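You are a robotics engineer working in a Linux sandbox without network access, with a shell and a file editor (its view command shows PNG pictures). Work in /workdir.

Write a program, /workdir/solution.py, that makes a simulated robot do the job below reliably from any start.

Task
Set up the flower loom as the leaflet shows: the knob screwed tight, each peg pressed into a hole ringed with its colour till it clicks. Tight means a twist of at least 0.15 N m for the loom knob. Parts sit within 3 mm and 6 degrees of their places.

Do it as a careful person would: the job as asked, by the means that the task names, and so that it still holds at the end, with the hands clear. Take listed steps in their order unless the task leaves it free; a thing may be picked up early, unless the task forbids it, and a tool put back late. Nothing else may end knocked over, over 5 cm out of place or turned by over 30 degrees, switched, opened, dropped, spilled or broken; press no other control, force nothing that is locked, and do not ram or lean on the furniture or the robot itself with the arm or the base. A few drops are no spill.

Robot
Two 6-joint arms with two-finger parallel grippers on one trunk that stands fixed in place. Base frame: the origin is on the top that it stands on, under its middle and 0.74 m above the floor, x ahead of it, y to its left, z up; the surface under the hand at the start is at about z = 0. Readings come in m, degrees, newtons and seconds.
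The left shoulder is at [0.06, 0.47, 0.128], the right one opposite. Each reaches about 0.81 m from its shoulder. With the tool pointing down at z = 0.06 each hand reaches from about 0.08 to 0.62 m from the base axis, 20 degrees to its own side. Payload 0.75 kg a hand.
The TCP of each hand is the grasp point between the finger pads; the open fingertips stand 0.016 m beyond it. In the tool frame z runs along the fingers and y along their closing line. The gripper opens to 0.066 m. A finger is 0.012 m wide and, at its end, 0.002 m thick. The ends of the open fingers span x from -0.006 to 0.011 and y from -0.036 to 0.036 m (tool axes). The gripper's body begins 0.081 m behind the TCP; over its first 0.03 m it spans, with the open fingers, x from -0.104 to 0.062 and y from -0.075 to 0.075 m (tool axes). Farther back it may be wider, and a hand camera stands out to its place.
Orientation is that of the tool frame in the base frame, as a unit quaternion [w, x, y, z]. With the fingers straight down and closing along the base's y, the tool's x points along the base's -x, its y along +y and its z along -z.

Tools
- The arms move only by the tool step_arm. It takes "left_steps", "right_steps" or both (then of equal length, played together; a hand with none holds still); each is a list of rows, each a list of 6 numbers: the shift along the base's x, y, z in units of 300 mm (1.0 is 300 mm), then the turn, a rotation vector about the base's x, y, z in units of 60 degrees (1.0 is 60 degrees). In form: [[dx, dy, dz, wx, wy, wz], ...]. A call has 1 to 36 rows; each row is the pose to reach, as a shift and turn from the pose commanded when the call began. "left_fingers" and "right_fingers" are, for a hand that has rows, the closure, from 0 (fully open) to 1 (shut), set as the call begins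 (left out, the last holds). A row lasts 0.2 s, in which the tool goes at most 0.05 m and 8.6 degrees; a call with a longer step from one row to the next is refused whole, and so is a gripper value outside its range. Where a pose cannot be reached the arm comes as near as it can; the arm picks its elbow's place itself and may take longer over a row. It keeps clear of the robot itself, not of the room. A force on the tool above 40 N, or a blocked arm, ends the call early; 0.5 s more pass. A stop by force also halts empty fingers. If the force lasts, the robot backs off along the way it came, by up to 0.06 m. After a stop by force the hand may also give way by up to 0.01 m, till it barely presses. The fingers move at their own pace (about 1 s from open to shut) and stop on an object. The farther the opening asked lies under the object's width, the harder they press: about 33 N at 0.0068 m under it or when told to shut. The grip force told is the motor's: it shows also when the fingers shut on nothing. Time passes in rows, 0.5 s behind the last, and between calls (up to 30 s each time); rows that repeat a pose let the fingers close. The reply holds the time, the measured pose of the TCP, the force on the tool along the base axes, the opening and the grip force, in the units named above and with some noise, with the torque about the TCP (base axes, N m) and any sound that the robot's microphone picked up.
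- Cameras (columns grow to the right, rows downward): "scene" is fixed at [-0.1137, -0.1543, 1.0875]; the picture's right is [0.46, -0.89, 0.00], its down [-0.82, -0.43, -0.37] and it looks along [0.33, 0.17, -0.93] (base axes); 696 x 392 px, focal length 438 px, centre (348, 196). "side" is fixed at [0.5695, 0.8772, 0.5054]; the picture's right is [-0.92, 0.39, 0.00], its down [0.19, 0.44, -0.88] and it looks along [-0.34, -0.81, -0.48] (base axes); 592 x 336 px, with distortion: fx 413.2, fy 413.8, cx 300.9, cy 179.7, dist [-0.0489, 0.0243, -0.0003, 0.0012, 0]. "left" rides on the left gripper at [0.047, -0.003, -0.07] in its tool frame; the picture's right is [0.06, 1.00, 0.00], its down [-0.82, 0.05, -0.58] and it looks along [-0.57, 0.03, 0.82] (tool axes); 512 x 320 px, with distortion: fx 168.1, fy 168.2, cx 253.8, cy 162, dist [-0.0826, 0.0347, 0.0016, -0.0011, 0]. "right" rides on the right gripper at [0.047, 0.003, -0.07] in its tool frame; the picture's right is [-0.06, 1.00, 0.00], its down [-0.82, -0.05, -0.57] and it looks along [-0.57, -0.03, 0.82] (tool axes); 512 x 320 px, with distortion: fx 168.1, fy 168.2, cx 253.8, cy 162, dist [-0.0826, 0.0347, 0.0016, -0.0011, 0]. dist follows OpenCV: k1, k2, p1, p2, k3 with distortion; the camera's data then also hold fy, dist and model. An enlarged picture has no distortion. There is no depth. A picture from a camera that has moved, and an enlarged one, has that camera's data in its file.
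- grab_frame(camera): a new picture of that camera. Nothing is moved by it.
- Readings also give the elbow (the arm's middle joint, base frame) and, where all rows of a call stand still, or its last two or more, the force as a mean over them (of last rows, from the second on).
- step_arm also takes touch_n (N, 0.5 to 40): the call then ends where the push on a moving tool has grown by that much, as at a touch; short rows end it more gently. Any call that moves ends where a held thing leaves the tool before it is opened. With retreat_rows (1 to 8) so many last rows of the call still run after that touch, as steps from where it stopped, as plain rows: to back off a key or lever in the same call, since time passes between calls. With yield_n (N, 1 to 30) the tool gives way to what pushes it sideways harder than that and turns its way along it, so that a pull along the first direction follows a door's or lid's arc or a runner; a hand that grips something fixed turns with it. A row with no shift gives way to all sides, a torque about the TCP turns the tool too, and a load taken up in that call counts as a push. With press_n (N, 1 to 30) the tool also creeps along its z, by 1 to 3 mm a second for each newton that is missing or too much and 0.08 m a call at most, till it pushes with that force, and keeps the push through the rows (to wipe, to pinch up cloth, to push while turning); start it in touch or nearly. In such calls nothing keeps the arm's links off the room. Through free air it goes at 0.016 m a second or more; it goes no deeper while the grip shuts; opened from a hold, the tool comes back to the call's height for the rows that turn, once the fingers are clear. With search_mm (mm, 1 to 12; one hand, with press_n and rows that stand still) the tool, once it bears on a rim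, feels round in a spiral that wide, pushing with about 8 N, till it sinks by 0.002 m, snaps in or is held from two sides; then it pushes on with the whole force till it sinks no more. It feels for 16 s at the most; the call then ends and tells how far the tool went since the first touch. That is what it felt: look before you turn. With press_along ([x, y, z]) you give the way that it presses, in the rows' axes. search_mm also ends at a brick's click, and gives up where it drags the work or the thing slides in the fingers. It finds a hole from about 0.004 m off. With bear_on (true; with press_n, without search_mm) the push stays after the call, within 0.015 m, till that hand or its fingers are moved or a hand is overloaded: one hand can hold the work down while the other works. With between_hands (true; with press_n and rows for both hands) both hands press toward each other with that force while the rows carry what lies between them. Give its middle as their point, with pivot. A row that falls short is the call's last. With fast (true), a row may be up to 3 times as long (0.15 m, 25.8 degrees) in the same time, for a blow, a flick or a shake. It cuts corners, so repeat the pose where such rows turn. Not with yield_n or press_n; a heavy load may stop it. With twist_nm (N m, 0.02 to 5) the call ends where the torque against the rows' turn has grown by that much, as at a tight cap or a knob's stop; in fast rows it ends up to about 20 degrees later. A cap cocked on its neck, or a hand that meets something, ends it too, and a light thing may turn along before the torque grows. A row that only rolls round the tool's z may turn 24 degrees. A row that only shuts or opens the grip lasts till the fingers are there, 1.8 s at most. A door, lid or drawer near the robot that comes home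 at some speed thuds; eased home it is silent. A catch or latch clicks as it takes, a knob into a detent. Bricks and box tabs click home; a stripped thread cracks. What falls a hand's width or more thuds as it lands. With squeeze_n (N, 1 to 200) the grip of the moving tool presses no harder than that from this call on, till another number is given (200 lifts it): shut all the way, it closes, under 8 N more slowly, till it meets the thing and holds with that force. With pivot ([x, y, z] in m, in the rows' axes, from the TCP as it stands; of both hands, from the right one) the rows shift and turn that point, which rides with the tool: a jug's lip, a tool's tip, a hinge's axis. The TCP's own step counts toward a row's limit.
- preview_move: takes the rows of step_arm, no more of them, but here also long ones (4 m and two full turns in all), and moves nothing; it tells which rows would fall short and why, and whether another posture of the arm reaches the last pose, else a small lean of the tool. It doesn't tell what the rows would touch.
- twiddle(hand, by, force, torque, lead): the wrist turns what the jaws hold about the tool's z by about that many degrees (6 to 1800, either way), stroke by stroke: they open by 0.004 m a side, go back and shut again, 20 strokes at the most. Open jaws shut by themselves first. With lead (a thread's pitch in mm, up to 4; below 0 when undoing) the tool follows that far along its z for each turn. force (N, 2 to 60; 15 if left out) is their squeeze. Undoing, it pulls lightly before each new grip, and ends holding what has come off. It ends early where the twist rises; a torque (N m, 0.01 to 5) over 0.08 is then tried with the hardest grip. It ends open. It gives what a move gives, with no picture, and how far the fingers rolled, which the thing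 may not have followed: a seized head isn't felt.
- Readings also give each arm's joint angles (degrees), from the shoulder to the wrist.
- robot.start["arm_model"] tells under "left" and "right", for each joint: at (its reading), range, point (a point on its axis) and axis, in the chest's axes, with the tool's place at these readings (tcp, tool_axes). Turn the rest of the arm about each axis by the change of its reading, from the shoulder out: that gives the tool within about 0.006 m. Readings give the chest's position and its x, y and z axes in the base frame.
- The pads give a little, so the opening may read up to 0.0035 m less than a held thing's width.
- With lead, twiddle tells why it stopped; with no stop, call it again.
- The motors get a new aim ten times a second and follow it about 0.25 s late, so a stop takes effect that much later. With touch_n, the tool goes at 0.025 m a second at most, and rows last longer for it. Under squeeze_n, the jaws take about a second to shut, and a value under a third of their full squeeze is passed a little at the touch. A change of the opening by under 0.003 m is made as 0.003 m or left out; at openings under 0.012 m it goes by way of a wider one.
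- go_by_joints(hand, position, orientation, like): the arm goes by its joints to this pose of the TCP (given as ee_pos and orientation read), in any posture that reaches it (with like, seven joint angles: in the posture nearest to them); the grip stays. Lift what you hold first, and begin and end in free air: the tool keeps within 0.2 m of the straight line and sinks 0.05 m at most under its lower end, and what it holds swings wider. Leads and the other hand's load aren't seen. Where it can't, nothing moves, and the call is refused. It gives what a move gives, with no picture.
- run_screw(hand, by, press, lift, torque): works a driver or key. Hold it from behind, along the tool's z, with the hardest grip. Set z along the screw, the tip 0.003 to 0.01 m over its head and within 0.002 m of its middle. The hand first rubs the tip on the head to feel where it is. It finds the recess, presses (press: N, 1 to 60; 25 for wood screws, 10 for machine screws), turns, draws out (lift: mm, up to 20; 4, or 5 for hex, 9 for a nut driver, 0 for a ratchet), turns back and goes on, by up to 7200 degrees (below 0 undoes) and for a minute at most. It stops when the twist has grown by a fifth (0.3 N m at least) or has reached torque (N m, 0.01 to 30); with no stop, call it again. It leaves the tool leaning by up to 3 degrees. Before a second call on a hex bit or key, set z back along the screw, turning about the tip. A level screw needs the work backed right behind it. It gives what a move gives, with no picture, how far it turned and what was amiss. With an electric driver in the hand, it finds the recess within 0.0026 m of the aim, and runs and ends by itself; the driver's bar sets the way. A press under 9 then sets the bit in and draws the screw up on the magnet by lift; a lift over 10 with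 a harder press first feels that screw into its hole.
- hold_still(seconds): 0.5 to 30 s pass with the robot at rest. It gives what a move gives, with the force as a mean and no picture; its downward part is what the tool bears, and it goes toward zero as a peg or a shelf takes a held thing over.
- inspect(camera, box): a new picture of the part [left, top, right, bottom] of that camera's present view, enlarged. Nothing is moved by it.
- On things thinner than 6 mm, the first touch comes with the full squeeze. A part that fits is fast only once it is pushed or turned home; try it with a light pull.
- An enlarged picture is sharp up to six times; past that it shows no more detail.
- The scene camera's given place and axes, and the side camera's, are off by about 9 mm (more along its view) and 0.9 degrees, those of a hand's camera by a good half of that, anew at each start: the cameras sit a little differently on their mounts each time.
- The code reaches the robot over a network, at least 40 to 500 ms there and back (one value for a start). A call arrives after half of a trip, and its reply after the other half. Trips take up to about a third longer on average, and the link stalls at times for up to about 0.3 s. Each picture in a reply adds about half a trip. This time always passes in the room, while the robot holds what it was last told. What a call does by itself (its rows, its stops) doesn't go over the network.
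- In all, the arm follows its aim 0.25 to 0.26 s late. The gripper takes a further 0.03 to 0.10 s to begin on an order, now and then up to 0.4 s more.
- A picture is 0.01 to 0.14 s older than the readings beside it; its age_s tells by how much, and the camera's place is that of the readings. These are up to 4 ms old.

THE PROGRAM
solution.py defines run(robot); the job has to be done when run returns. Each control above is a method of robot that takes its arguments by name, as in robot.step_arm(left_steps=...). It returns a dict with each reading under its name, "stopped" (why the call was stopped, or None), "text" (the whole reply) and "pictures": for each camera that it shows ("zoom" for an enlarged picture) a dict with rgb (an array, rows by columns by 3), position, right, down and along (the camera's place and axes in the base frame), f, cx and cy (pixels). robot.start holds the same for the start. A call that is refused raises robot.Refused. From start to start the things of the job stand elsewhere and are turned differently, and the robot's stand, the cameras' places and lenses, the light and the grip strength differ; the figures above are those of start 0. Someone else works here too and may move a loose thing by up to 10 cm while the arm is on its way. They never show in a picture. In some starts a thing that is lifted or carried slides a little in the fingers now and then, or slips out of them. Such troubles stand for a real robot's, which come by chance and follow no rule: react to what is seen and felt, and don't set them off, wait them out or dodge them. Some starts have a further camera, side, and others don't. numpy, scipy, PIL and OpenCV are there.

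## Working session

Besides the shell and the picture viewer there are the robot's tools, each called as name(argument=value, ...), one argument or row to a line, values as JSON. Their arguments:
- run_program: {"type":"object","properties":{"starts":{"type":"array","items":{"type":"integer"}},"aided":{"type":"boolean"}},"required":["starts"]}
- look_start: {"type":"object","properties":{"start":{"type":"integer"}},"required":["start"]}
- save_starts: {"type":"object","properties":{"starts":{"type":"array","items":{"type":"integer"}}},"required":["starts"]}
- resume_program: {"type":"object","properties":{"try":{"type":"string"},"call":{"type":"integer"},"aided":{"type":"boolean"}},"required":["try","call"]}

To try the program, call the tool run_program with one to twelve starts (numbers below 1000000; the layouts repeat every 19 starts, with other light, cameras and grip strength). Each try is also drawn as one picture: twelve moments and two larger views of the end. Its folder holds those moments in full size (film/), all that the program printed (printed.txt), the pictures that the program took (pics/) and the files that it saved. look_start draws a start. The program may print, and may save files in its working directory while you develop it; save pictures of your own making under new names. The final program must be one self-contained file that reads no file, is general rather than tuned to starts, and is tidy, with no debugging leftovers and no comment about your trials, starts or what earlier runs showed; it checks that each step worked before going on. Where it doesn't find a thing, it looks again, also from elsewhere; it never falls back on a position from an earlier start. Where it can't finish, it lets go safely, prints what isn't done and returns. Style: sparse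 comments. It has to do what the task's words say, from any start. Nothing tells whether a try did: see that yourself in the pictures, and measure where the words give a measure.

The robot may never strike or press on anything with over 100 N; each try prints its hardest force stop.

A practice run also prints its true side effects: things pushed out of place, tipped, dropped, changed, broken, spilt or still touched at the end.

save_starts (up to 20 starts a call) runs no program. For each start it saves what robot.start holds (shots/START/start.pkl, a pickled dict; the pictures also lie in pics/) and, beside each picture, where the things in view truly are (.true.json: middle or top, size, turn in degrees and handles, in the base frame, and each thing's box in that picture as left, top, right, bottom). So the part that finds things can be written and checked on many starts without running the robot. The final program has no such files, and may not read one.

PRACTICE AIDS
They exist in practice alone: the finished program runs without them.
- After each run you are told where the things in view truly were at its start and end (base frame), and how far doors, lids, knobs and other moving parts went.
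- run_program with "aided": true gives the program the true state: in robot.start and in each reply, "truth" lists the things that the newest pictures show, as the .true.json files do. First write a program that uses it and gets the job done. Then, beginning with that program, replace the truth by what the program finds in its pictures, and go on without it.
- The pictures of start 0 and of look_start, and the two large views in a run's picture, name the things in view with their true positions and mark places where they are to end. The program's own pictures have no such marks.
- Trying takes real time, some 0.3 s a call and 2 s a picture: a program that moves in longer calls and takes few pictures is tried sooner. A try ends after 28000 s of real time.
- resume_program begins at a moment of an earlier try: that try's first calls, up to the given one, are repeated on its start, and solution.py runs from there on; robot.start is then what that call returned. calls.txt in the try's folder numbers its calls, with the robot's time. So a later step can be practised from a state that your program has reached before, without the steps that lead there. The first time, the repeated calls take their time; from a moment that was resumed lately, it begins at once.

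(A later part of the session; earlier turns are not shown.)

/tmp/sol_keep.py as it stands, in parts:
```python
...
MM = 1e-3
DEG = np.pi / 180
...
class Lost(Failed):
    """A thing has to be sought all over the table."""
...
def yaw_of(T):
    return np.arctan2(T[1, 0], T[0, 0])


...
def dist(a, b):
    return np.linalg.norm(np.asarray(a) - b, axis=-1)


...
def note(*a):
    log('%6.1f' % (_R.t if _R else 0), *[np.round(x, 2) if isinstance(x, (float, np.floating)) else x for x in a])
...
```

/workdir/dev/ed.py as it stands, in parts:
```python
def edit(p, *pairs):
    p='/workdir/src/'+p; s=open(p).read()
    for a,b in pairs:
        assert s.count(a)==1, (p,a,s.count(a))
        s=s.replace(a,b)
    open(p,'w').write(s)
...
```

View /workdir/v/a.png

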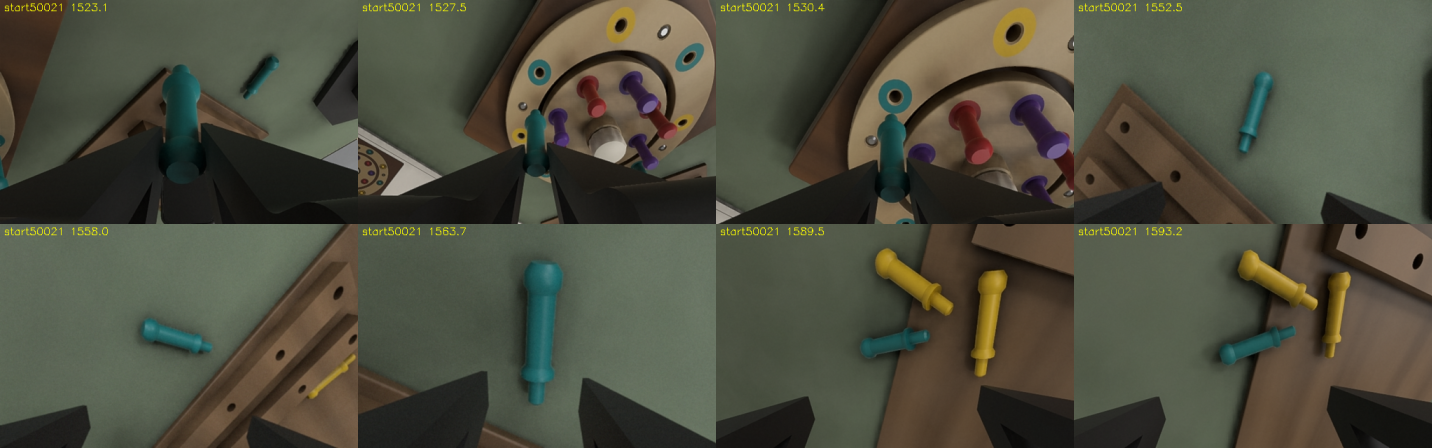

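```bash
cd /workdir && ls && wc -l src/*.py && sed -n 90,150p src/i_steps.py && grep -n "def find_base" -A60 src/g_find.py | head -120
```

```text
build.sh
dev
final.sh
hand.pk
ks.sh
lg.sh
mont.py
pic.py
pics
ps.sh
res.sh
runs
shots
sm.sh
solution.py
src
start0
v
   137 src/a_base.py
   144 src/b_view.py
   242 src/c_parts.py
   316 src/d_arm.py
    95 src/e_room.py
    45 src/f_calib.py
   262 src/g_find.py
   260 src/h_job.py
   391 src/i_steps.py
   386 src/j_pegs.py
   122 src/k_run.py
  2400 total
                        break
            if height() < 5 * MM:
                return
            arm.line(over(entry + 14 * MM), .06)
            self.check_hold(arm)
        raise Failed(f'the {arm.held.part.name} does not go into its place')

    def trace_wheel(self, wheel, views):
        T = self.wheels[wheel].T
        for found in filter(None, (wheel.match(view, T[2, 3], yaw_of(T)) for view in views)):
            T = found[0]
        T, give = (levelled(T), [.03, .03, 2 * MM, .003, .003, .2]) if self.seated else (T, np.repeat([.03, .2], 3))
        T, seen = wheel.trace(T, views, give, 9 * MM)
        note('studied', wheel.name, T[:3, 3] * 1e3, tilt_of(T) / DEG, yaw_of(T) / DEG)
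        if seen.sum() < 3:
            raise Lost(f'the {wheel.name} is not where it was')
        return T

    def study_wheel(self, arm, wheel):
        thing = self.wheels[wheel]
        thing.T = self.trace_wheel(wheel, self.views_round(arm, thing.middle, wheel.radius + .04, 2, 15 * DEG, .23))

    def study_loom(self, arm):
        """Finds the loom anew, as this arm sees it."""
        views = self.views_round(arm, self.base[:3, 3] + UP * PLATE_TOP, .13, 2, 13 * DEG, .24)
        if not self.mounted:
            base, agree = fit_base(self.base, views, MM)
            note('base', arm.name, len(views), base[:3, 3] * 1e3, yaw_of(base) / DEG, agree)
            if agree < .6:
                raise Lost('the base is not where it was')
            self.place_base(base)
            return views
        ring = self.wheels[RING]
        self.shift_loom(self.trace_wheel(RING, views) @ inv(ring.T))
        if self.wheels[DISC] in self.mounted and not self.seated:
            disc = inv(ring.T) @ self.trace_wheel(DISC, views)
            self.wheels[DISC].T = ring.T @ flat(*disc[:2, 3], 0, yaw_of(disc))
        return views

    def follow_loom(self, view, least=1.5):
        """Corrects the loom's pose by a close view of it."""
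        ring, wheels = self.wheels[RING], [thing for thing in self.mounted if thing.part is not KNOB]
        rims = Rims(np.vstack([apply(inv(ring.T) @ thing.T, thing.part.holes) for thing in wheels]),
                    np.concatenate([thing.part.tints for thing in wheels]))
        T, seen = rims.trace(levelled(ring.T), [view], [5 * MM, 5 * MM, 3 * MM, .005, .005, .04], 12 * MM)
        note('follow', difference(T, ring.T) / np.repeat([MM, DEG], 3))
        if seen.sum() < least:
            raise Lost('the loom is not where it was')
        self.shift_loom(T @ inv(ring.T))

    def wheel_in_hand(self, arm):
        self.check_hold(arm)
        wheel = arm.held.part
        view = arm.look((arm.T @ arm.grip)[:3, 3], wheel.radius + (.02 if wheel is RING else .05))
        T, seen = wheel.trace(arm.T @ arm.grip, [view], [3 * MM] * 3 + [.04] * 3, 14 * MM)
        if seen.sum() < 1.4:
            raise Failed(f'the {wheel.name} was not seen in the hand')
        note('in hand', difference(T, arm.T @ arm.grip) / np.repeat([MM, DEG], 3))
        arm.grip = inv(arm.T) @ T
        return view

111:def find_base(views, trays):
112-    wood = charted(views, [view.mask('wood') for view in views], PLATE_TOP).mean(0).filled(0).astype(np.float32)
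113-    for T in trays:
114-        wood[tray_blocks(T)[0].gaps(CHART.reshape(-1, 3)).reshape(wood.shape) < 10 * MM] = 0
115-    cells = np.moveaxis(np.indices((151, 151)), 0, -1) * CELL - .15
116-    best = (-np.inf, None)
117-    for yaw in np.arange(-45, 45, 3) * DEG:
118-        d = np.abs(cells @ rot(UP * yaw)[:2, :2]).max(-1) - PLATE
119-        pattern = ((d < 0) - 1. * ((d > 0) & (d < 15 * MM))).astype(np.float32)
120-        fit = cv2.filter2D(wood, -1, pattern, borderType=cv2.BORDER_CONSTANT)
121-        if fit.max() > best[0]:
122-            best = (fit.max(), flat(*CHART.reshape(-1, 3)[fit.argmax()], yaw))
123-    T, agree = fit_base(best[1], views)
124-    return T if best[0] * CELL ** 2 > 2 * PLATE ** 2 and agree > .4 else None
125-
126-
127-def leaflet_cover(view, leaflet):
128-    x, low, high = leaflet
129-    return view.hull([(x + up * .7, y, up) for up in (0, .15, .3) for y in (low, high)
130-                      if apply(inv(view.T), (x + up * .7, y, up))[2] > 0] or [(0, 0, -1)])
131-
132-
133-def peg_guesses(view, px, z):
134-    """Poses, lying and standing, for a patch that may be one peg or two."""
135-    guesses = []
136-    points = view.on_plane(px, z)
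137-    along = np.linalg.eigh(np.cov(points.T))[1][:, 2]
138-    parts = [points]
139-    if len(px) / view.scale(points.mean(0)) ** 2 > 520 * MM ** 2:
140-        for way in (along, np.cross(UP, along)):
141-            ahead = (points - points.mean(0)) @ way > 0
142-            parts += [points[ahead], points[~ahead]]
143-    for part in parts:
144-        along = np.linalg.eigh(np.cov(part.T))[1][:, 2]
145-        guesses += [PEG.at(part.mean(0), along * way) for way in (1, -1)]
146-    return guesses + [PEG.at(view.on_plane(px.mean(0), z + 26 * MM) - UP * 4 * MM, -UP)]
147-
148-
149-def find_pegs(shots, give, known=(), levels=(10 * MM,), most=6):
150-    """The poses of the pegs on masks of one colour, given as (view, mask); known poses are tried first."""
151-    left, found = [(view, mask & ~view.hidden) for view, mask in shots], []
152-
153-    def explain(batches, near, least):
154-        fits = []
155-        for guesses in batches:
156-            fits += [(PEG.overlap(T, near, 4 * MM), overlap, T) for T, overlap in (PEG.trace(T, near, give) for T in guesses)]
157-            likeness, overlap, T = max(fits, key=lambda fit: fit[0])
158-            if likeness > .8:
159-                break
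160-        if overlap < .62 or likeness < least:
161-            return False
162-        found.extend([T] * all(dist(PEG.middle(T), PEG.middle(P)) > 8 * MM for P in found))
163-        for view, mask in left:
164-            mask &= ~grown(PEG.cover(view, T), (1.2 if any(view is v for v, _ in near) else 4) * MM * view.scale(PEG.middle(T)))
165-        return True
166-
167-    doubted = [T for T in known if not explain([[T, PEG.at(PEG.middle(T), -T[:3, 2])]], left, .8)]
168-    for _ in range(3 * most):
169-        patches = []
170-        for view, mask in left:
171-            rough = grown(view.hidden, 3)
```

```bash
cd /workdir && sed -n 215,320p src/j_pegs.py && grep -n "def join_arms" -A45 src/h_job.py
```

```text
                P = pose(rot(axis * spin * DEG) @ axes(-UP, axis), np.array([x, y * giver.side, z]) - axis * 25 * MM)
                postures = [giver.ik(P @ pose(axes([0, 0, -1], [1, 0, 0]), UP * 25 * MM)), taker.ik(P @ head_grasp(lean))]
                if all(q is not None and q[4] > 38 * DEG for q in postures):
                    cost = sum(.5 * abs(q[3]) + .2 * abs(q[5]) + .5 * abs(q[4] - 80 * DEG) + 30 * (arm.stretch(q) - .37) ** 2
                               for arm, q in zip((giver, taker), postures))
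                    options.append((cost + 8 * z - 5 * min(dist(P[:2, 3], self.base[:2, 3]), .17), P))
            self.known_meetings[key] = [P for _, P in sorted(options, key=lambda option: option[0])]
        return self.known_meetings[key]

    def plan_meeting(self, giver, lean):
        taker, blocks = self.other(giver), self.obstacles()
        grip = spun(giver.grip, UP)
        for P in self.meetings(giver, lean)[9 * (self.setbacks % 4):]:
            T, G = P @ inv(grip), P @ head_grasp(lean)
            given = [self.fits(giver, backed(T, gap), .02, blocks) for gap in (0, .04)]
            taken = [self.fits(taker, backed(G, gap), .02, blocks) for gap in (-.005, .045)]
            if all(q is not None and q[4] > 30 * DEG for q in given + taken):
                if between(giver.balls(given[0])[HAND_BODY], taker.balls(taken[0])[HAND_BODY]) > 10 * MM:
                    return T
        raise Failed('the hands cannot meet')

    def pass_peg(self, giver):
        """The other hand takes the peg, which this one holds by its shaft, by the head."""
        taker, peg = self.other(giver), giver.held
        lean = self.lean_for(taker, peg.colour)
        self.move(giver, self.plan_meeting(giver, lean), rest=3)
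        self.peg_in_hand(giver)
        bare = apply(inv(giver.grip), [11.5 * MM, 0, 0])[2]
        if abs(giver.grip[0, 2]) < .75 or bare < 10.5 * MM:
            raise Failed('a peg lies badly in the fingers')
        peg.T = giver.T @ spun(giver.grip, UP)
        sides = [peg.T @ head_grasp(lean) @ pose(p=(.008, y, -.045)) for y in (.03, -.03, 0)]
        side = next((T for T in sides if self.fits(taker, T, .02, self.obstacles()) is not None), sides[-1])
        self.move(taker, side, opening=26 * MM, rest=3)
        views = [taker.look(peg.middle, .03)]
        T = peg.T  #dev
        peg.T = self.trace_peg(peg, peg.T, views, (6 * MM, 6 * MM, 6 * MM, .04, .04), (4 * MM, 2 * MM), 14 * MM)
        note('taker sees', apply(inv(T), peg.T[:3, 3]) * 1e3, T[:3, :3].T @ peg.T[:3, 2] * 100)
        T = peg.T  #dev
        taker.line(backed(peg.T @ head_grasp(lean), .035), rest=0)
        taker.glide(backed(peg.T @ head_grasp(lean), .02), rest=3)
        views.append(taker.look(peg.middle, .03))
        peg.T = self.trace_peg(peg, peg.T, views, (3 * MM, 3 * MM, 3 * MM, .04, .04), (3 * MM, 1.5 * MM))
        note('taker sees', apply(inv(T), peg.T[:3, 3]) * 1e3, T[:3, :3].T @ peg.T[:3, 2] * 100)
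        G = backed(peg.T @ head_grasp(lean), np.clip(13.5 * MM - bare, 0, 2.5 * MM))
        self.reach(taker, peg, G, 26 * MM, 9 * MM, lead=False)
        self.take(taker, peg, (min(giver.clasp / MM + 1.8, 9.5) if self.setbacks < 2 else 6, 13))
        giver.held = None
        giver.fingers(26 * MM)
        giver.line(backed(giver.T, .04))
        return taker

    def push_in(self, arm, T):
        """Feels the held peg's pin into its hole and pushes it towards the hand's pose T; False if it met the rim."""
        pin, width = apply(arm.grip, UP * PEG.length), arm.width
        height = lambda: (apply(arm.T, pin) - apply(T, pin))[2]
        deeper = lambda: shifted(T, UP * max(height() - 3 * MM, 0))
        # The soft wrist lets the pin slip away from the arm as it touches, so it comes in a little short.
        entry = shifted(T, UP * PIN + unit(T[:3, 0] * [1, 1, 0]) * .8 * MM)
        arm.line_up(shifted(entry, UP * 4 * MM), -UP, MM, pin)
        arm.line(shifted(entry, -UP * 4 * MM), .03)
        note('  feel', (apply(arm.T, pin) - apply(T, pin)) * 1e3, arm.force, arm.heard)
        for force, limit in ((2, 10.2), (4, 9.5), (7, 7.5), (10, 5.5), (13, 5.5)):
            if height() > limit * MM:
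                return False
            if arm.press(deeper(), force):
                return arm.press(deeper(), max(force, 7))
            if height() < -2 * MM or arm.width < width - .6 * MM:
                break
            note('  at', height() * 1e3)
        return True

    def stands_in(self, arm, seat):
        """Looks whether the held peg stands in its hole; where it cannot be made out, the feel counts."""
        view, give = arm.look(PEG.middle(seat), .035), (.3 * MM, .3 * MM, 5 * MM, .03, .03)
        try:
            T = self.trace_peg(arm.held, shifted(seat, UP * 4 * MM), [view], give, (9 * MM, 2 * MM))
        except Failed:
            return True
        arm.grip, off = inv(arm.T) @ T, T[:3, 3] - seat[:3, 3]
        note('stands', off * 1e3, T[:3, 2] * 100)
        return off[2] < 5 * MM and dist(off[:2], 0) < 5 * MM and T[2, 2] < -.98

    def seat_peg(self, arm):
        peg = arm.held
        self.peg_in_hand(arm)
        if arm.grip[2, 2] < .6:
            raise Failed('a peg lies badly in the fingers')
        hole, yaw, _ = self.plan_hole(arm, self.holes(peg.colour), [inv(spun(arm.grip))])
        over = lambda height: shifted(self.peg_seat(hole, yaw), UP * height) @ inv(spun(arm.grip))
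        self.move(arm, over(PIN + .047), rest=3)
        self.follow_loom(arm.look(apply(self.peg_seat(hole), UP * PEG.length), .07))
        for aside in GROPING[:8] @ self.peg_seat(hole, yaw)[:3, :3].T:
            arm.glide(over(PIN + .022), .06, rest=3)
            view = arm.look(apply(self.peg_seat(hole), UP * 18 * MM), .045)
            self.follow_loom(view, .8)
            self.peg_in_hand(arm, view)
            arm.heard = ''
            inside = self.push_in(arm, shifted(over(0), aside))
            peg.clicked = arm.clicked
            note('seated', hole[0].name, hole[1], inside, peg.clicked)
            if peg.clicked or inside and self.stands_in(arm, self.peg_seat(hole)):
                self.pegs.remove(peg)
                self.seated[hole], peg.presses, arm.grip = peg, 0, inv(arm.T) @ self.peg_seat(hole)
                self.release(arm, 24 * MM)
                peg.clicked = arm.clicked
193:    def join_arms(self, views):
194-        """Sets the offsets of the two first joints so that both arms see the base in one place."""
195-        own = [[arm.placed(view) for view in views if view.arm is arm] for arm in self.arms]
196-        trays = [T for T in map(find_tray, own, (1, -1)) if T is not None]
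197-        seen = [find_base(part, trays) for part in own]
198-        if any(T is None for T in seen):
199-            raise Failed('the base was not found')
200-        seen = [fit_base(T, part, MM)[0] for T, part in zip(seen, own)]
201-        swing = [np.r_[np.cross(arm.axes[0], T[:3, 3] - arm.shoulder)[:2], PLATE * arm.axes[0, 2]]
202-                 for arm, T in zip(self.arms, seen)]
203-        gap = np.r_[difference(*seen)[:2], PLATE * wrap(difference(*seen)[5], np.pi / 2)]
204-        turns = np.linalg.lstsq(np.r_[np.c_[-swing[0], swing[1]], .03 * np.eye(2)], np.r_[gap, 0, 0], rcond=None)[0]
205-        note('join', difference(*seen) / np.repeat([MM, DEG], 3), turns / DEG, (gap - np.c_[-swing[0], swing[1]] @ turns) * 1e3)
206-        for arm, turn in zip(self.arms, turns):
207-            arm.offset[0] += turn
208-        return [view.arm.placed(view) for view in views]
209-
210-    def shift_loom(self, change):
211-        self.base = change @ self.base
212-        for thing in self.mounted + list(self.seated.values()):
213-            thing.T = change @ thing.T
214-
215-    def place_base(self, base):
216-        """Takes a new pose of the base, whose sides look alike, with all that sits on it."""
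217-        if self.base is None:
218-            self.base = base
219-        yaw = yaw_of(self.base) + wrap(yaw_of(base) - yaw_of(self.base), np.pi / 2)
220-        self.shift_loom(flat(*base[:3, 3], yaw) @ inv(self.base))
221-
222-    def peg_shots(self, views, colour, others=()):
223-        """The views and their masks of that colour, without the leaflet, the rims, the pegs in place and any others."""
224-        shots = []
225-        for view in views:
226-            mask, alike = view.mask(colour), leaflet_cover(view, self.leaflet)
227-            for wheel, thing in self.wheels.items():
228-                for hole in apply(thing.T, wheel.holes[wheel.tints == colour]):
229-                    if view.shows(hole, -60):
230-                        alike |= view.hull(hole + polar(RIM + 3 * MM, np.arange(12) * np.pi / 6))
231-            for peg in [*self.seated.values(), *others]:
232-                if peg.colour == colour and view.shows(peg.middle, -100):
233-                    alike |= grown(PEG.cover(view, peg.T), (MM if peg in others else 4 * MM) * view.scale(peg.middle))
234-            shots.append((view.without(alike & grown(mask, 3)), mask & ~alike))
235-        return shots
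236-
237-    def seek_knob(self, views):
238-        loose = [thing for thing in self.wheels.values() if thing not in self.mounted]
```

```bash
cd /workdir && sed -n 60,125p src/g_find.py && grep -n "fit_base\|find_base" src/*.py && grep -n "def trace_peg" -A30 src/j_pegs.py && cat src/k_run.py
```

```text
def fit_tray(T, views):
    """Corrects a tray's pose by those of its rack's holes that show."""
    sightings = []
    for view in views:
        for px in rack_spots(view):
            away = dist(view.project(apply(T, RACK)), px) / view.scale(T[:3, 3])
            sightings += [(view, RACK[away.argmin()], px)] * int(away.min() < 7 * MM)
    posed = lambda x: nudged(T, np.r_[x[:3], 0, 0, x[3]])
    misses = lambda x: np.concatenate([(view.project(apply(posed(x), hole)) - px) / view.scale(T[:3, 3]) / (.4 * MM)
                                       for view, hole, px in sightings] + [x / [3 * MM, 3 * MM, 2 * MM, .02]])
    return posed(least_squares(misses, np.zeros(4), x_scale=[MM, MM, MM, .01], loss='soft_l1').x)


def find_leaflet(views):
    """The foot of the leaflet, as its x and its least and greatest y."""
    white = [(view.score('v') > -.16) & (np.abs(view.score('u') - .05) < .12)
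             & (view.score('pale') > 1.25 * np.percentile(view.score('pale'), 35)) for view in views]
    chart = (charted(views, white, 0).mean(0).filled(0) > .6) & (CHART[..., 0] > .38) & (np.abs(CHART[..., 1]) < .45)
    chart = cv2.morphologyEx(chart.astype(np.uint8), cv2.MORPH_CLOSE, np.ones((5, 5)))
    chart = cv2.morphologyEx(chart, cv2.MORPH_OPEN, np.ones((3, 25)))
    rows = np.nonzero(chart.sum(1) * CELL > .12)[0]
    if not len(rows):
        return None
    ys = CHART[0, chart[rows[0]:rows[0] + 8].any(0), 1]
    return CHART[rows[0], 0, 0], ys.min(), ys.max()


def plate_gaps(T, eye, rays):
    eye, rays, corner = apply(inv(T), eye), rays @ T[:3, :3], 6 * MM
    levels = np.linspace(2 * MM, PLATE_TOP, 6)[:, None, None]
    d = np.abs(eye[:2] + rays[:, :2] * (levels - eye[2]) / rays[:, 2:]) - PLATE + corner
    return (dist(np.maximum(d, 0), 0) + np.minimum(d.max(-1), 0)).min(0) - corner


def fit_base(T, views, rise=.1 * MM):
    """Fits the base's plate to the edges of the wood near it; returns its pose and the share of edge points that agree."""
    corners = np.array(list(itertools.product((-PLATE, PLATE), (-PLATE, PLATE), (0, PLATE_TOP))))
    give = np.array([.03, .03, rise, .3])
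    for reach, scale in ((12 * MM, 2 * MM), (4 * MM, .6 * MM)):
        outlines = []
        for view in views:
            hull, band = view.hull(apply(T, corners)), reach * view.scale(T[:3, 3])
            outlines.append(view.outline(view.mask('wood'), grown(hull, band) & grown(1 - hull, band), 200))
        posed = lambda x: nudged(T, np.r_[x[:3], 0, 0, x[3]])
        gaps = lambda x: np.concatenate([plate_gaps(posed(x), *outline) for outline in outlines]) / scale
        x, _ = solve(lambda x: np.r_[gaps(x) / np.hypot(1, gaps(x)), x / give], np.zeros(4), np.array([MM, MM, MM, .01]))
        agree, T = (np.abs(gaps(x)) < 2.5).sum() / (len(gaps(x)) + 20), posed(x)
    return T, agree


def find_base(views, trays):
    wood = charted(views, [view.mask('wood') for view in views], PLATE_TOP).mean(0).filled(0).astype(np.float32)
    for T in trays:
        wood[tray_blocks(T)[0].gaps(CHART.reshape(-1, 3)).reshape(wood.shape) < 10 * MM] = 0
    cells = np.moveaxis(np.indices((151, 151)), 0, -1) * CELL - .15
    best = (-np.inf, None)
    for yaw in np.arange(-45, 45, 3) * DEG:
        d = np.abs(cells @ rot(UP * yaw)[:2, :2]).max(-1) - PLATE
        pattern = ((d < 0) - 1. * ((d > 0) & (d < 15 * MM))).astype(np.float32)
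        fit = cv2.filter2D(wood, -1, pattern, borderType=cv2.BORDER_CONSTANT)
        if fit.max() > best[0]:
            best = (fit.max(), flat(*CHART.reshape(-1, 3)[fit.argmax()], yaw))
    T, agree = fit_base(best[1], views)
    return T if best[0] * CELL ** 2 > 2 * PLATE ** 2 and agree > .4 else None

src/g_find.py:95:def fit_base(T, views, rise=.1 * MM):
src/g_find.py:111:def find_base(views, trays):
src/g_find.py:123:    T, agree = fit_base(best[1], views)
src/h_job.py:197:        seen = [find_base(part, trays) for part in own]
src/h_job.py:200:        seen = [fit_base(T, part, MM)[0] for T, part in zip(seen, own)]
src/h_job.py:251:        base = find_base(views, self.trays)
src/i_steps.py:116:            base, agree = fit_base(self.base, views, MM)
117:    def trace_peg(self, peg, T, views, give, reaches=(6 * MM, 2 * MM), search=0.):
118-        shots = self.peg_shots(views, peg.colour, [other for other in self.pegs if other is not peg])
119-        start = PEG.slid(T, *shots[0], search) if search else T
120-        for k, (view, mask) in enumerate(shots):
121-            cover = PEG.cover(view, start)
122-            shots[k] = view, touching(mask | cover & (view.score(peg.colour) > .55), cover)
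123-        T, overlap = PEG.trace(start, shots, give, reaches)
124-        if overlap < .55 or dist(PEG.middle(T), PEG.middle(start)) > .018:
125-            raise Failed(f'a {peg.colour} peg is not where it should be')
126-        return T
127-
128-    def peg_in_hand(self, arm, view=None):
129-        """Measures the grip. One picture tells little of the distance, so that counts in part unless the peg has slid."""
130-        self.check_hold(arm)
131-        view = view or arm.look(PEG.middle(arm.T @ arm.grip), .03)
132-        T = self.trace_peg(arm.held, arm.T @ arm.grip, [view], (2 * MM, 2 * MM, 2 * MM, .15, .15), (8 * MM, 2 * MM))
133-        grip = inv(arm.T) @ T
134-        held, eye = apply(inv(arm.grip), PADS) * UP, arm.mount[:3, 3]
135-        moved, ray = apply(grip, held) - apply(arm.grip, held), unit(PADS - eye)
136-        note('peg in hand', arm.name, apply(arm.grip, UP * HEAD) * 1e3, arm.grip[:3, 2] * 100, '->', apply(grip, UP * HEAD) * 1e3, grip[:3, 2] * 100, 'across', dist(np.cross(moved, ray), 0) * 1e3)
137-        if dist(np.cross(moved, ray), 0) < 1.8 * MM:
138-            grip = shifted(grip, -.7 * (moved @ ray) * unit(PEG.middle(grip) - eye))
139-        arm.grip = grip
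140-
141-    def plan_peg(self, arm, peg):
142-        """The grasp with the most room for the fingers, other than those tried; loose pegs nearby give way a little."""
143-        close = lambda blocks: [block for block in blocks if block.gaps(peg.middle[None])[0] < .2]
144-        grounds, stands = close(self.grounds()), close(self.stands())
145-        floors = [block for block in grounds if block.half[0] > .09]
146-        loose = close(block for other in self.pegs if other is not peg for block in other.blocks())
147-        firm = close(self.room() + [block for thing in self.things() if thing not in self.pegs for block in thing.blocks()])


# ---------------------------------------------------------------- the job

class Job(Pegger):
    def missing(self):
        count = lambda colour: sum(peg.colour == colour for peg in [*self.pegs, *self.seated.values()])
        return self.knob is None or self.leaflet is FAR_SIDE or any(count(colour) < 4 for colour in COLOURS)

    def look_round(self):
        """Takes stock of the table; looks from more places while something is missing."""
        before, spread = self.pegs, .025 * self.calibrated
        views = [] if self.calibrated else self.prepare()
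        self.calibrated = True
        for places in SURVEYS:
            if not views or places is not SURVEYS[0]:
                views += [view for arm in self.arms for view in self.survey(arm, places, spread=spread)]
            try:
                self.take_stock(views)
                if self.mounted:
                    arm = self.by_reach(self.base[:3, 3])[0]
                    self.study_loom(arm)
                    if self.missing():
                        self.study_pegs(arm, self.base[:3, 3] + UP * WHEEL_TOP, .13)
            except Lost:
                if places is SURVEYS[-1]:
                    raise
                continue
            if not self.missing():
                break
        for peg in self.pegs:
            peg.inherit(before)
        note('stock', [sum(p.colour == c for p in self.pegs) for c in COLOURS], self.knob and self.knob.middle * 1e3)
        self.unsure = False

    def check_pegs(self):
        views = self.study_loom(self.by_reach(self.base[:3, 3])[0])
        for hole in list(self.seated):
            self.check_peg(hole, views)
        self.checked = True

    def steps(self, presses=3):
        """What is still to do, in the leaflet's order; a peg that does not click is pressed so many times."""
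        steps = [(f'put on the {wheel.name}', self.mount_wheel, wheel)
                 for wheel in (RING, DISC) if self.wheels.get(wheel) not in self.mounted]
        steps += [('put on the knob', self.set_knob)] * (self.knob not in self.mounted)
        steps += [('screw the knob tight', self.tighten_knob)] * (not self.tight)
        for colour in COLOURS:
            own = [(hole, peg) for hole, peg in self.seated.items() if peg.colour == colour]
            steps += [(f'make {colour} peg {k + 1} click', self.press_home, hole)
                      for k, (hole, peg) in enumerate(own) if not peg.clicked and peg.presses < presses]
            steps += [(f'press in {colour} peg {k + 1}', self.fit_peg, colour) for k in range(len(own), 4)]
        return steps + [('check the pegs', self.check_pegs)] * (not self.checked)

    def put_back(self, arm):
        if arm.held.part is PEG:
            return self.lay_peg_down(arm)
        T = arm.held.T @ inv(arm.grip)
        self.move(arm, shifted(T, UP * .05), speed=.1)
        arm.glide(shifted(T, UP * .015))
        arm.line(T, .03)
        self.release(arm, 44 * MM)

    def set_down_here(self, arm):
        """Lowers the hand till it meets something, and lets go."""
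        T = arm.T
        while arm.T[2, 3] < T[2, 3] + 7 * MM and T[2, 3] > .02 and arm.straight(shifted(T, -UP * 8 * MM)):
            T = shifted(T, -UP * 8 * MM)
            arm.line(T, .04)
        self.release(arm, min(arm.width + 14 * MM, OPEN))

    def regrip(self, arm):
        arm.fingers(0)
        self.check_hold(arm)

    def withdraw(self, arm):
        if arm.gripping and not arm.held:
            arm.fingers(min(arm.width + 12 * MM, OPEN), squeeze_n=200)
        ways = [shifted(arm.T, UP * .04), backed(arm.T, .04)]
        for T in ways if arm.held else ways[::-1]:
            if not arm.parked and arm.straight(T):
                return arm.line(T, .06)

    def attempt(self, name, action, *what):
        try:
            action(*what)
            return True
        except Exception as trouble:
            print(f'Could not {name} this time: {trouble}.')
            explain(trouble)
            self.unsure |= isinstance(trouble, Lost)
            return False

    def clear_hands(self):
        """Puts down what the hands hold, and takes them out of the way."""
        for action in (self.regrip, self.withdraw, self.put_back, self.set_down_here, self.park):
            for arm in sorted(self.arms, key=lambda arm: bool(arm.held)):
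                if arm.held or action in (self.withdraw, self.park):
                    self.attempt(f'clear the {arm.name} hand', action, arm)

    def work(self):
        attempts = Counter()
        while self.steps():
            step = ('look round', self.look_round) if self.unsure else self.steps()[0]
            name = self.steps()[0][0]
            attempts[name] += 2 if self.unsure else 1
            if attempts[name] > 16:
                break
            note('STEP', step[0])
            self.setbacks = attempts[name] // 2
            if not self.attempt(*step):
                self.unsure |= attempts[name] % 5 == 0
                self.clear_hands()
            else: checkpoint(self, step[0])  #dev
        self.clear_hands()


def run(robot):
    job = Job(robot)
    job.work()
    undone = [name for name, *_ in job.steps(presses=np.inf)]
    print('Not done: ' + '; '.join(undone) + '.' if undone else 'The loom is set up.')
```

```bash
cd /workdir && cat src/h_job.py | sed -n 1,195p; cat dev/t_base.py
```

```text
# ---------------------------------------------------------------- what is where

# Places of the hand, with its turn and its lean, from which an arm sees its half of the table.
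SURVEYS = [[(.06, .21, -40, 0), (.22, .3, 15, 12), (.29, .23, -10, 0), (.39, .33, 10, 0), (.5, .27, -10, 0)],
           [(.02, .19, -70, 0), (.14, .1, -50, 0), (.24, .26, 30, 15), (.33, .46, 40, 10), (.33, .2, -30, 0),
            (.45, .45, 20, 0), (.43, .12, -30, 0), (.52, .3, 0, -10)]]

# The hands keep out of this part of the table till the leaflet has been seen.
FAR_SIDE = (.48, -.3, .3)


class Bench:
    """Keeps track of the things on the table, and moves the hands clear of them."""

    def __init__(self, robot):
        self.robot = robot
        self.arms = [Arm(robot, name) for name in ('left', 'right')]
        self.scene_camera = np.array(robot.start['pictures']['scene']['position'])
        self.chance = np.random.default_rng(0)
        self.base, self.knob, self.leaflet = None, None, FAR_SIDE
        self.trays, self.wheels, self.pegs, self.decoys = [], {}, [], []
        self.mounted, self.seated, self.known_meetings = [], {}, {}
        self.strokes, self.setbacks, self.unsure = 0, 0, True
        self.calibrated = self.tight = self.checked = False

    def other(self, arm):
        return self.arms[arm is self.arms[0]]

    def by_reach(self, point):
        return sorted(self.arms, key=lambda arm: dist(point[:2], arm.shoulder[:2]))

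    def things(self):
        things = [*self.wheels.values(), self.knob, *self.pegs, *self.seated.values()]
        return [thing for thing in things if thing and all(thing is not arm.held for arm in self.arms)]

    def grounds(self):
        """The table and what stands firm on it."""
        blocks = [box(np.eye(4), (-1, -1, -.1), (1, 1, 0))] + [block for T in self.trays for block in tray_blocks(T)]
        return blocks + (base_blocks(self.base) if self.base is not None else [])

    def stands(self):
        """The robot's own fixed parts, with the berth that it gives them."""
        eye = self.scene_camera
        feet = [tube(flat(*arm.shoulder[:2], 0, 0), r, 0, top) for arm in self.arms for r, top in ((.113, .093), (.056, .157))]
        return feet + [tube(np.eye(4), .05, 0, .3), tube(pose(axes([1, 0, 0], eye)), .05, 0, dist(eye, 0))]

    def room(self):
        I = np.eye(4)
        x, low, high = self.leaflet
        blocks = [box(I, (.7, -1, 0), (1, 1, 1)), box(I, (-1, -1, 0), (1, -.63, 1)), box(I, (.5, -1, .52), (1, 1, 1)),
                  box(pose(rot([0, -55 * DEG, 0]), (x - 4 * MM, 0, 0)), (0, low - 4 * MM, -.2), (.4, high + 4 * MM, 0))]
        return blocks + [box(I, (-.2, -.6, 0), (.7, .6, .08))] * (self.base is None)

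    def obstacles(self, but=None):
        parts = [block for thing in self.things() if thing is not but for block in thing.blocks()]
        return self.room() + self.stands() + self.grounds() + parts

    def fits(self, arm, T, margin, blocks):
        """The posture for a pose, if it is within reach and clear."""
        q = arm.ik(T)
        return q if q is not None and clearance(thinned(arm.balls(q)), blocks) > margin else None

    def move(self, arm, T, alone=False, **options):
        q, other = arm.ik(T, margin=2 * DEG), self.other(arm)
        if q is None:
            raise Failed(f'the {arm.name} hand cannot reach {np.round(T[:3, 3], 3)}')
        if arm.adrift:
            arm.anchor()
        if not (alone or other.held or other.parked) and between(thinned(arm.balls(q)), thinned(other.balls(other.q))) < .08:
            self.park(other)
        path = route(arm, arm.polished(q, T), self.obstacles(), other)
        if path is None and not (alone or arm.held or arm.parked):
            self.park(arm)
            return self.move(arm, T, **options)
        if path is None:
            raise Failed(f'no way for the {arm.name} hand to {np.round(T[:3, 3], 3)}')
        arm.bias, arm.parked = arm.bias * 0, False
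        arm.follow(path, **options)

    def park(self, arm):
        if not arm.parked:
            self.move(arm, pose(rot(UP * -20 * DEG * arm.side) @ DOWN, (.28, .36 * arm.side, .19)), alone=True)
            arm.parked = True

    def view_from(self, arm, point, radius, bearing, tilt, distance, yaws=(0, 45, -45, 90, -90, 135, -135)):
        """A picture of a place, from a camera about that far towards that bearing; None if there is no room."""
        ray, blocks = -polar(np.sin(tilt), bearing, np.cos(tilt)), self.obstacles()
        facing = np.arctan2(*(point - arm.shoulder)[1::-1])
        options = []
        for yaw in yaws:
            R = axes(-polar(1, facing + yaw * DEG), ray) @ rot([0, AHEAD, 0])
            T = arm.viewpoint(point, R, distance)
            q = self.fits(arm, T, .02, blocks)
            if q is not None:
                options.append((np.abs(q - arm.q).max() + abs(yaw) / 100, T))
        if not options:
            return None
        self.move(arm, min(options, key=lambda option: option[0])[1], opening=OPEN, rest=3)
        return arm.look(point, radius)

    def views_round(self, arm, point, radius, count, tilt, distance):
        facing, views = np.arctan2(*(point - arm.shoulder)[1::-1]), []
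        for k in range(count):
            for swing, slant in itertools.product((0, .5, -.5, 1, -1), (tilt, tilt * 1.5, tilt * 2.2)):
                bearing = facing + np.pi + (k - (count - 1) / 2) * 2 + swing * (1 if k else -1)
                view = self.view_from(arm, point, radius, bearing, slant, distance)
                if view:
                    views.append(view)
                    break
        if len(views) < 2:
            raise Failed(f'the {arm.name} hand has no room to look at {np.round(point, 2)}')
        return views

    def survey(self, arm, places, tips=None, spread=0.):
        views, blocks = [], self.obstacles()
        for x, y, yaw, lean in places:
            R = rot([0, lean * DEG, 0]) @ rot(UP * yaw * DEG * arm.side) @ DOWN
            poses = (pose(R, (x, y * arm.side, .235) + self.chance.uniform(-1, 1, 3) * [1, 1, .3] * (spread + k * 3 * MM))
                     for k in range(20))
            for T in itertools.islice((T for T in poses if self.fits(arm, T, .015, blocks) is not None), 1):
                self.move(arm, T, opening=OPEN, rest=3)
                views += [arm.look(box=(left, 0, left + .45, .45)) for left in (.11, .44)]
                if tips is not None:
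                    tips.append(arm.look(apply(arm.T, CORNER), 34 * MM))
        inward = rot([-25 * DEG * arm.side, 0, 0]) @ rot(UP * -80 * DEG * arm.side) @ DOWN
        self.move(arm, pose(inward, (.3, .13 * arm.side, .25)), rest=3)
        views.append(arm.look(box=(.2, 0, .8, .6)))
        self.park(arm)
        return views

    def sight(self, arm, wheel):
        """The wheel's rims from where the hand is, as a list of none or one sighting."""
        thing = self.wheels[wheel]
        for radius in (wheel.radius + .025, wheel.radius + .11):
            view = arm.look(thing.middle, radius)
            found = wheel.match(view, thing.middle[2], yaw_of(thing.T))
            if found:
                if dist(found[0][:3, 3], thing.middle) > .04:
                    thing.T = found[0]
                return [(wheel, view, *found[1:])]
        return []

    def orbit(self, arm, wheel, count):
        """Sightings of a wheel from well spread postures."""
        sightings, blocks = [], self.obstacles()
        for k, yaw in enumerate(np.linspace(-105, 105, count) * DEG):
            middle = self.wheels[wheel].middle
            facing = np.arctan2(*(middle - arm.shoulder)[1::-1])
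            for swing, distance in itertools.product(np.array([0, 1, -1, 2, -2, 3]) * .9, (.28, .24) if k % 2 else (.21, .25)):
                T = arm.viewpoint(middle, rot(polar(24 * DEG, k * 2.4 + swing)) @ rot(UP * (facing + yaw)) @ DOWN, distance)
                if self.fits(arm, T, .025, blocks) is not None:
                    self.move(arm, T, rest=4)
                    sightings += self.sight(arm, wheel)
                    break
        self.park(arm)
        return sightings

    def find_wheels(self, views):
        for wheel in (RING, DISC):
            if self.wheels.get(wheel) not in self.mounted:
                found = [match for match in (wheel.match(view, 20 * MM) for view in views) if match]
                if not found:
                    raise Lost(f'the {wheel.name} was not found')
                self.wheels[wheel] = Thing(wheel, max(found, key=lambda match: len(match[1]))[0])

    def prepare(self):
        """Looks the table over, and learns how the arms and their cameras differ from their readings."""
        for arm in self.arms:
            self.park(arm)
        views, tips = [], []
        for arm in self.arms:
            close = []
            own = self.survey(arm, SURVEYS[0], close)
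            arm.tint, px = table_tint(own), fingertips(close)
            for view in own:
                view.balance(arm.tint)
            views += own
            tips += [(close[0], arm.width, px)] * (px is not None)
        for attempt in range(3):
            with suppress(Failed):
                self.find_wheels(views)
                sightings = [sighting for wheel, thing in self.wheels.items()
                             for sighting in self.orbit(self.by_reach(thing.middle)[0], wheel, 10)]
                misses = calibrate(self.arms, {wheel: thing.T for wheel, thing in self.wheels.items()}, sightings, tips)
                good = Counter(view.arm for (_, view, _, _), miss in zip(sightings, misses) if miss < .6)
                if all(good[arm] >= 8 for arm in self.arms):
                    return self.join_arms(views)
            views = [view for arm in self.arms for view in self.survey(arm, SURVEYS[1 - attempt % 2])]
        raise Failed('the base, the ring and the disc were not seen well enough')

    def join_arms(self, views):
        """Sets the offsets of the two first joints so that both arms see the base in one place."""
        own = [[arm.placed(view) for view in views if view.arm is arm] for arm in self.arms]
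from t_prep import *
import io,contextlib
for r in sorted(glob.glob('/workdir/runs/059_*')+glob.glob('/workdir/runs/06[012]_*'))[int(sys.argv[1])::2]:
    run=r.split('/')[-1]; n=run.split('start')[1]
    start=pickle.load(open(f'/workdir/shots/{n}/start.pkl','rb'))
    with contextlib.redirect_stdout(io.StringIO()):
        J,views,S,tips=prep(run,start); views=J.join_arms(views)
    own=[[v for v in views if v.arm is arm] for arm in J.arms]
    trays=[T for T in map(find_tray, own, (1, -1)) if T is not None]
    base=find_base(views,trays); a=J.arms[0]
    V=[a.placed(lv(f,a)) for t,f in shots_of(run)[52:54]]
    for v in V: v.balance(a.tint)
    d=lambda a,b: np.r_[(a-b)[:2,3]*1e3,wrap(yaw_of(a)-yaw_of(b),np.pi/2)/DEG].round(1)
    L,ag=fit_base(base,V,MM); G=find_base(V,trays)
    G,ag2=fit_base(G,V,MM) if G is not None else (base*np.nan,0)
    off=[fit_base(shifted(L,p),V,MM) for p in polar(.02,np.arange(4)*np.pi/2+.5)]
    print(run,'local',d(L,base),round(ag,2),'global',d(G,L),round(ag2,2),'from 20mm off',[(int(dist(T[:2,3],L[:2,3])*1e3),round(float(g),2)) for T,g in off],flush=True)
```

```bash
cd /workdir/dev && python3 - <<'E'
from ed import *
edit('g_find.py',
("def fit_base(T, views, rise=.1 * MM):","def fit_base(T, views, rise):"),
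("def find_base(views, trays):\n","def find_base(views, trays, rise=.1 * MM):\n"),
("    T, agree = fit_base(best[1], views)\n","    T, agree = fit_base(best[1], views, rise)\n"))
edit('h_job.py',
("seen = [find_base(part, trays) for part in own]","seen = [find_base(part, trays, MM) for part in own]"),
("        seen = [fit_base(T, part, MM)[0] for T, part in zip(seen, own)]\n",""))
edit('i_steps.py',
("""            base, agree = fit_base(self.base, views, MM)
            note('base', arm.name, len(views), base[:3, 3] * 1e3, yaw_of(base) / DEG, agree)
            if agree < .6:
                raise Lost('the base is not where it was')
""","""            base = find_base(views, self.trays, MM)
            note('base', arm.name, len(views), None if base is None else (base[:3, 3] - self.base[:3, 3]) * 1e3)
            if base is None or dist(base[:3, 3], self.base[:3, 3]) > .035:
                raise Lost('the base is not where it was')
"""))
E
cat ed.py; cat t_prep.py; cat t_join.py; grep -n "def slid" -A25 ../src/c_parts.py; grep -n "def look" -A30 ../src/d_arm.py
```

```text
def edit(p, *pairs):
    p='/workdir/src/'+p; s=open(p).read()
    for a,b in pairs:
        assert s.count(a)==1, (p,a,s.count(a))
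        s=s.replace(a,b)
    open(p,'w').write(s)
def between(p, start, end, new):
    p='/workdir/src/'+p; s=open(p).read()
    assert s.count(start)==1, (p,start,s.count(start))
    a=s.index(start); b=s.index(end,a+1) if end else len(s)
    open(p,'w').write(s[:a]+new+s[b:])
from off import *
import time
def lv(f,a):
    d=json.load(open(f[:-4]+'.json')); d['rgb']=np.array(Image.open(f).convert('RGB'))
    T=camera_pose(d)@inv(a.given_mount); q=a.ik(T,0)
    for _ in range(3): q=a.polished(q,T)
    view=View(d,a.fk(q)@a.mount,a,q)
    fingers = hand_at(T, OPEN)[:, :3]
    for side in (1, -1):
        view.hidden |= view.hull(fingers[(HAND[:, 4] == side) & (HAND[:, 2] > -45 * MM)])
    grow = int(1.6 * MM * view.scale(T[:3, 3])) | 1
    view.hidden = cv2.dilate(view.hidden, np.ones((grow, grow)))
    return view
def prep(run,start):
    J=Job(types.SimpleNamespace(start=start))
    F=[f for t,f in shots_of(run)]
    views,tips=[],[]
    for k,arm in enumerate(J.arms):
        V=[lv(f,arm) for f in F[16*k:16*k+16]]
        close=V[2:15:3]; own=[v for v in V if v not in close]
        arm.tint,px=table_tint(own),fingertips(close)
        for v in own: v.balance(arm.tint)
        views+=own; tips+=[(close[0],arm.width,px)]*(px is not None); print(arm.name,arm.tint,px.ravel())
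    J.find_wheels(views); S=[]
    for k,(w,thing) in enumerate(J.wheels.items()):
        arm=J.by_reach(thing.middle)[0]
        for f in F[32+10*k:42+10*k]:
            v=lv(f,arm); v.balance(arm.tint); m=w.match(v,.02,yaw_of(thing.T))
            if m: S.append((w,v,*m[1:]))
    m=calibrate(J.arms,{w:t.T for w,t in J.wheels.items()},S,tips); print(m)
    for a in J.arms: note('  ', a.name, a.offset / DEG, difference(a.mount, a.given_mount) / np.repeat([MM, DEG], 3))
    return J,views,S,tips
if __name__=='__main__':
    D=pickle.load(open('/workdir/runs/063_start424242/cal136.pkl','rb'))
    J,views,S,tips=prep(sys.argv[1],D['start'])
    J.join_arms(views)
from t_prep import *
import io,contextlib
for r in sorted(glob.glob('/workdir/runs/059_*')+glob.glob('/workdir/runs/06[012]_*'))[int(sys.argv[1])::2]:
    run=r.split('/')[-1]; n=run.split('start')[1]
    start=pickle.load(open(f'/workdir/shots/{n}/start.pkl','rb'))
    try:
        with contextlib.redirect_stdout(io.StringIO()): J,views,S,tips=prep(run,start)
    except Exception as e: print(run,'ERR',repr(e)); continue
    own=[[arm.placed(v) for v in views if v.arm is arm] for arm in J.arms]
    trays=[T for T in map(find_tray, own, (1, -1)) if T is not None]
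    base=find_base(views,trays)
    if base is None: print(run,'no base'); continue
    seen=[fit_base(base,p,MM) for p in own]
    alone=[find_base(p,trays) for p in own]
    al=[fit_base(T,p,MM) if T is not None else (base*np.nan,0) for T,p in zip(alone,own)]
    d=lambda a,b: np.r_[(a-b)[:2,3]*1e3,wrap(yaw_of(a)-yaw_of(b),np.pi/2)/DEG].round(1)
    print(run,'joint',d(seen[0][0],seen[1][0]),np.array([s[1] for s in seen]),'alone',d(al[0][0],al[1][0]),np.array([s[1] for s in al]),flush=True)
168:    def slid(self, T, view, mask, reach):
169-        """The pose moved across the line of sight to where the part covers the mask best."""
170-        scale, cover = view.scale(self.middle(T)), self.cover(view, T)
171-        pattern, pad = np.float32(2 * cover) - grown(cover, 1.5 * MM * scale), int(reach * scale)
172-        fit = cv2.matchTemplate(np.float32(np.pad(mask & ~view.hidden, pad)), pattern, cv2.TM_CCORR)
173-        return shifted(T, view.T[:3, :2] @ (np.array(cv2.minMaxLoc(fit)[3]) - pad) / scale)
174-
175-    def fit(self, T, outlines, give, coarse=True):
176-        """Moves the part till it touches the rays of the outlines, given as (eye, rays)."""
177-        middle = self.middle(T)
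178-
179-        def posed(x):
180-            R = T[:3, :3] @ rot([x[3], x[4], 0])
181-            return pose(R, middle + x[:3] - R[:, 2] * self.length / 2)
182-
183-        def misses(x, scale):
184-            gaps = np.concatenate([self.gaps(posed(x), eye, rays) for eye, rays in outlines]) / scale
185-            return np.r_[np.sign(gaps) * np.sqrt(np.log1p(gaps ** 2)) if scale > MM else gaps / np.hypot(1, gaps), x / give]
186-
187-        x = np.zeros(5)
188-        for scale in [2 * MM] * coarse + [.6 * MM]:
189-            x, _ = solve(lambda x: misses(x, scale), x, np.repeat([MM, .04], [3, 2]), 12)
190-        return posed(x)
191-
192-    def overlap(self, T, shots, margin=0.):
193-        """The share that the part and, up to a margin round it, the masks have in common; shots are (view, mask)."""
290:    def look(self, point=None, radius=None, box=None):
291-        """An enlarged picture of a ball of that radius, of a box, or the whole view."""
292-        size = np.array(self.lens['rgb'].shape[1::-1], float)
293-        middle, half = size / 2, size / 2
294-        if point is not None:
295-            c = apply(inv(self.T @ self.mount), point)
296-            depth = max(c[2], .02)
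297-            n = c[:2] / depth
298-            k1, k2 = self.lens.get('dist', [0, 0])[:2]
299-            middle = n * (1 + k1 * (n @ n) + k2 * (n @ n) ** 2) * self.lens['f'] + [self.lens['cx'], self.lens['cy']]
300-            half = size / size[1] * np.clip(radius / depth * self.lens['f'] * (1 + n @ n / 2), size[1] / 12, size[1] / 2)
301-            middle = np.clip(middle, half, size - half)
302-        box = np.r_[middle - half, middle + half] if box is None else np.tile(size, 2) * box
303-        picture = self.listen(self.robot.inspect(camera=self.name, box=np.round(box).astype(int).tolist()))['pictures']['zoom']
304-        self.motors = self.refined(self.motors, camera_pose(picture) @ inv(self.given_mount))
305-        view = View(picture, self.T @ self.mount, self, self.motors.copy())
306-        view.balance(self.tint)
307-        fingers = hand_at(self.T, self.width)[:, :3]
308-        for side in (1, -1):
309-            view.hidden |= view.hull(fingers[(HAND[:, 4] == side) & (HAND[:, 2] > -45 * MM)])
310-        grow = int(1.6 * MM * view.scale(self.T[:3, 3])) | 1
311-        view.hidden = cv2.dilate(view.hidden, np.ones((grow, grow)))
312-        return view
313-
314-    def placed(self, view):
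315-        view.T = self.fk(view.q + self.offset) @ self.mount
316-        return view
```

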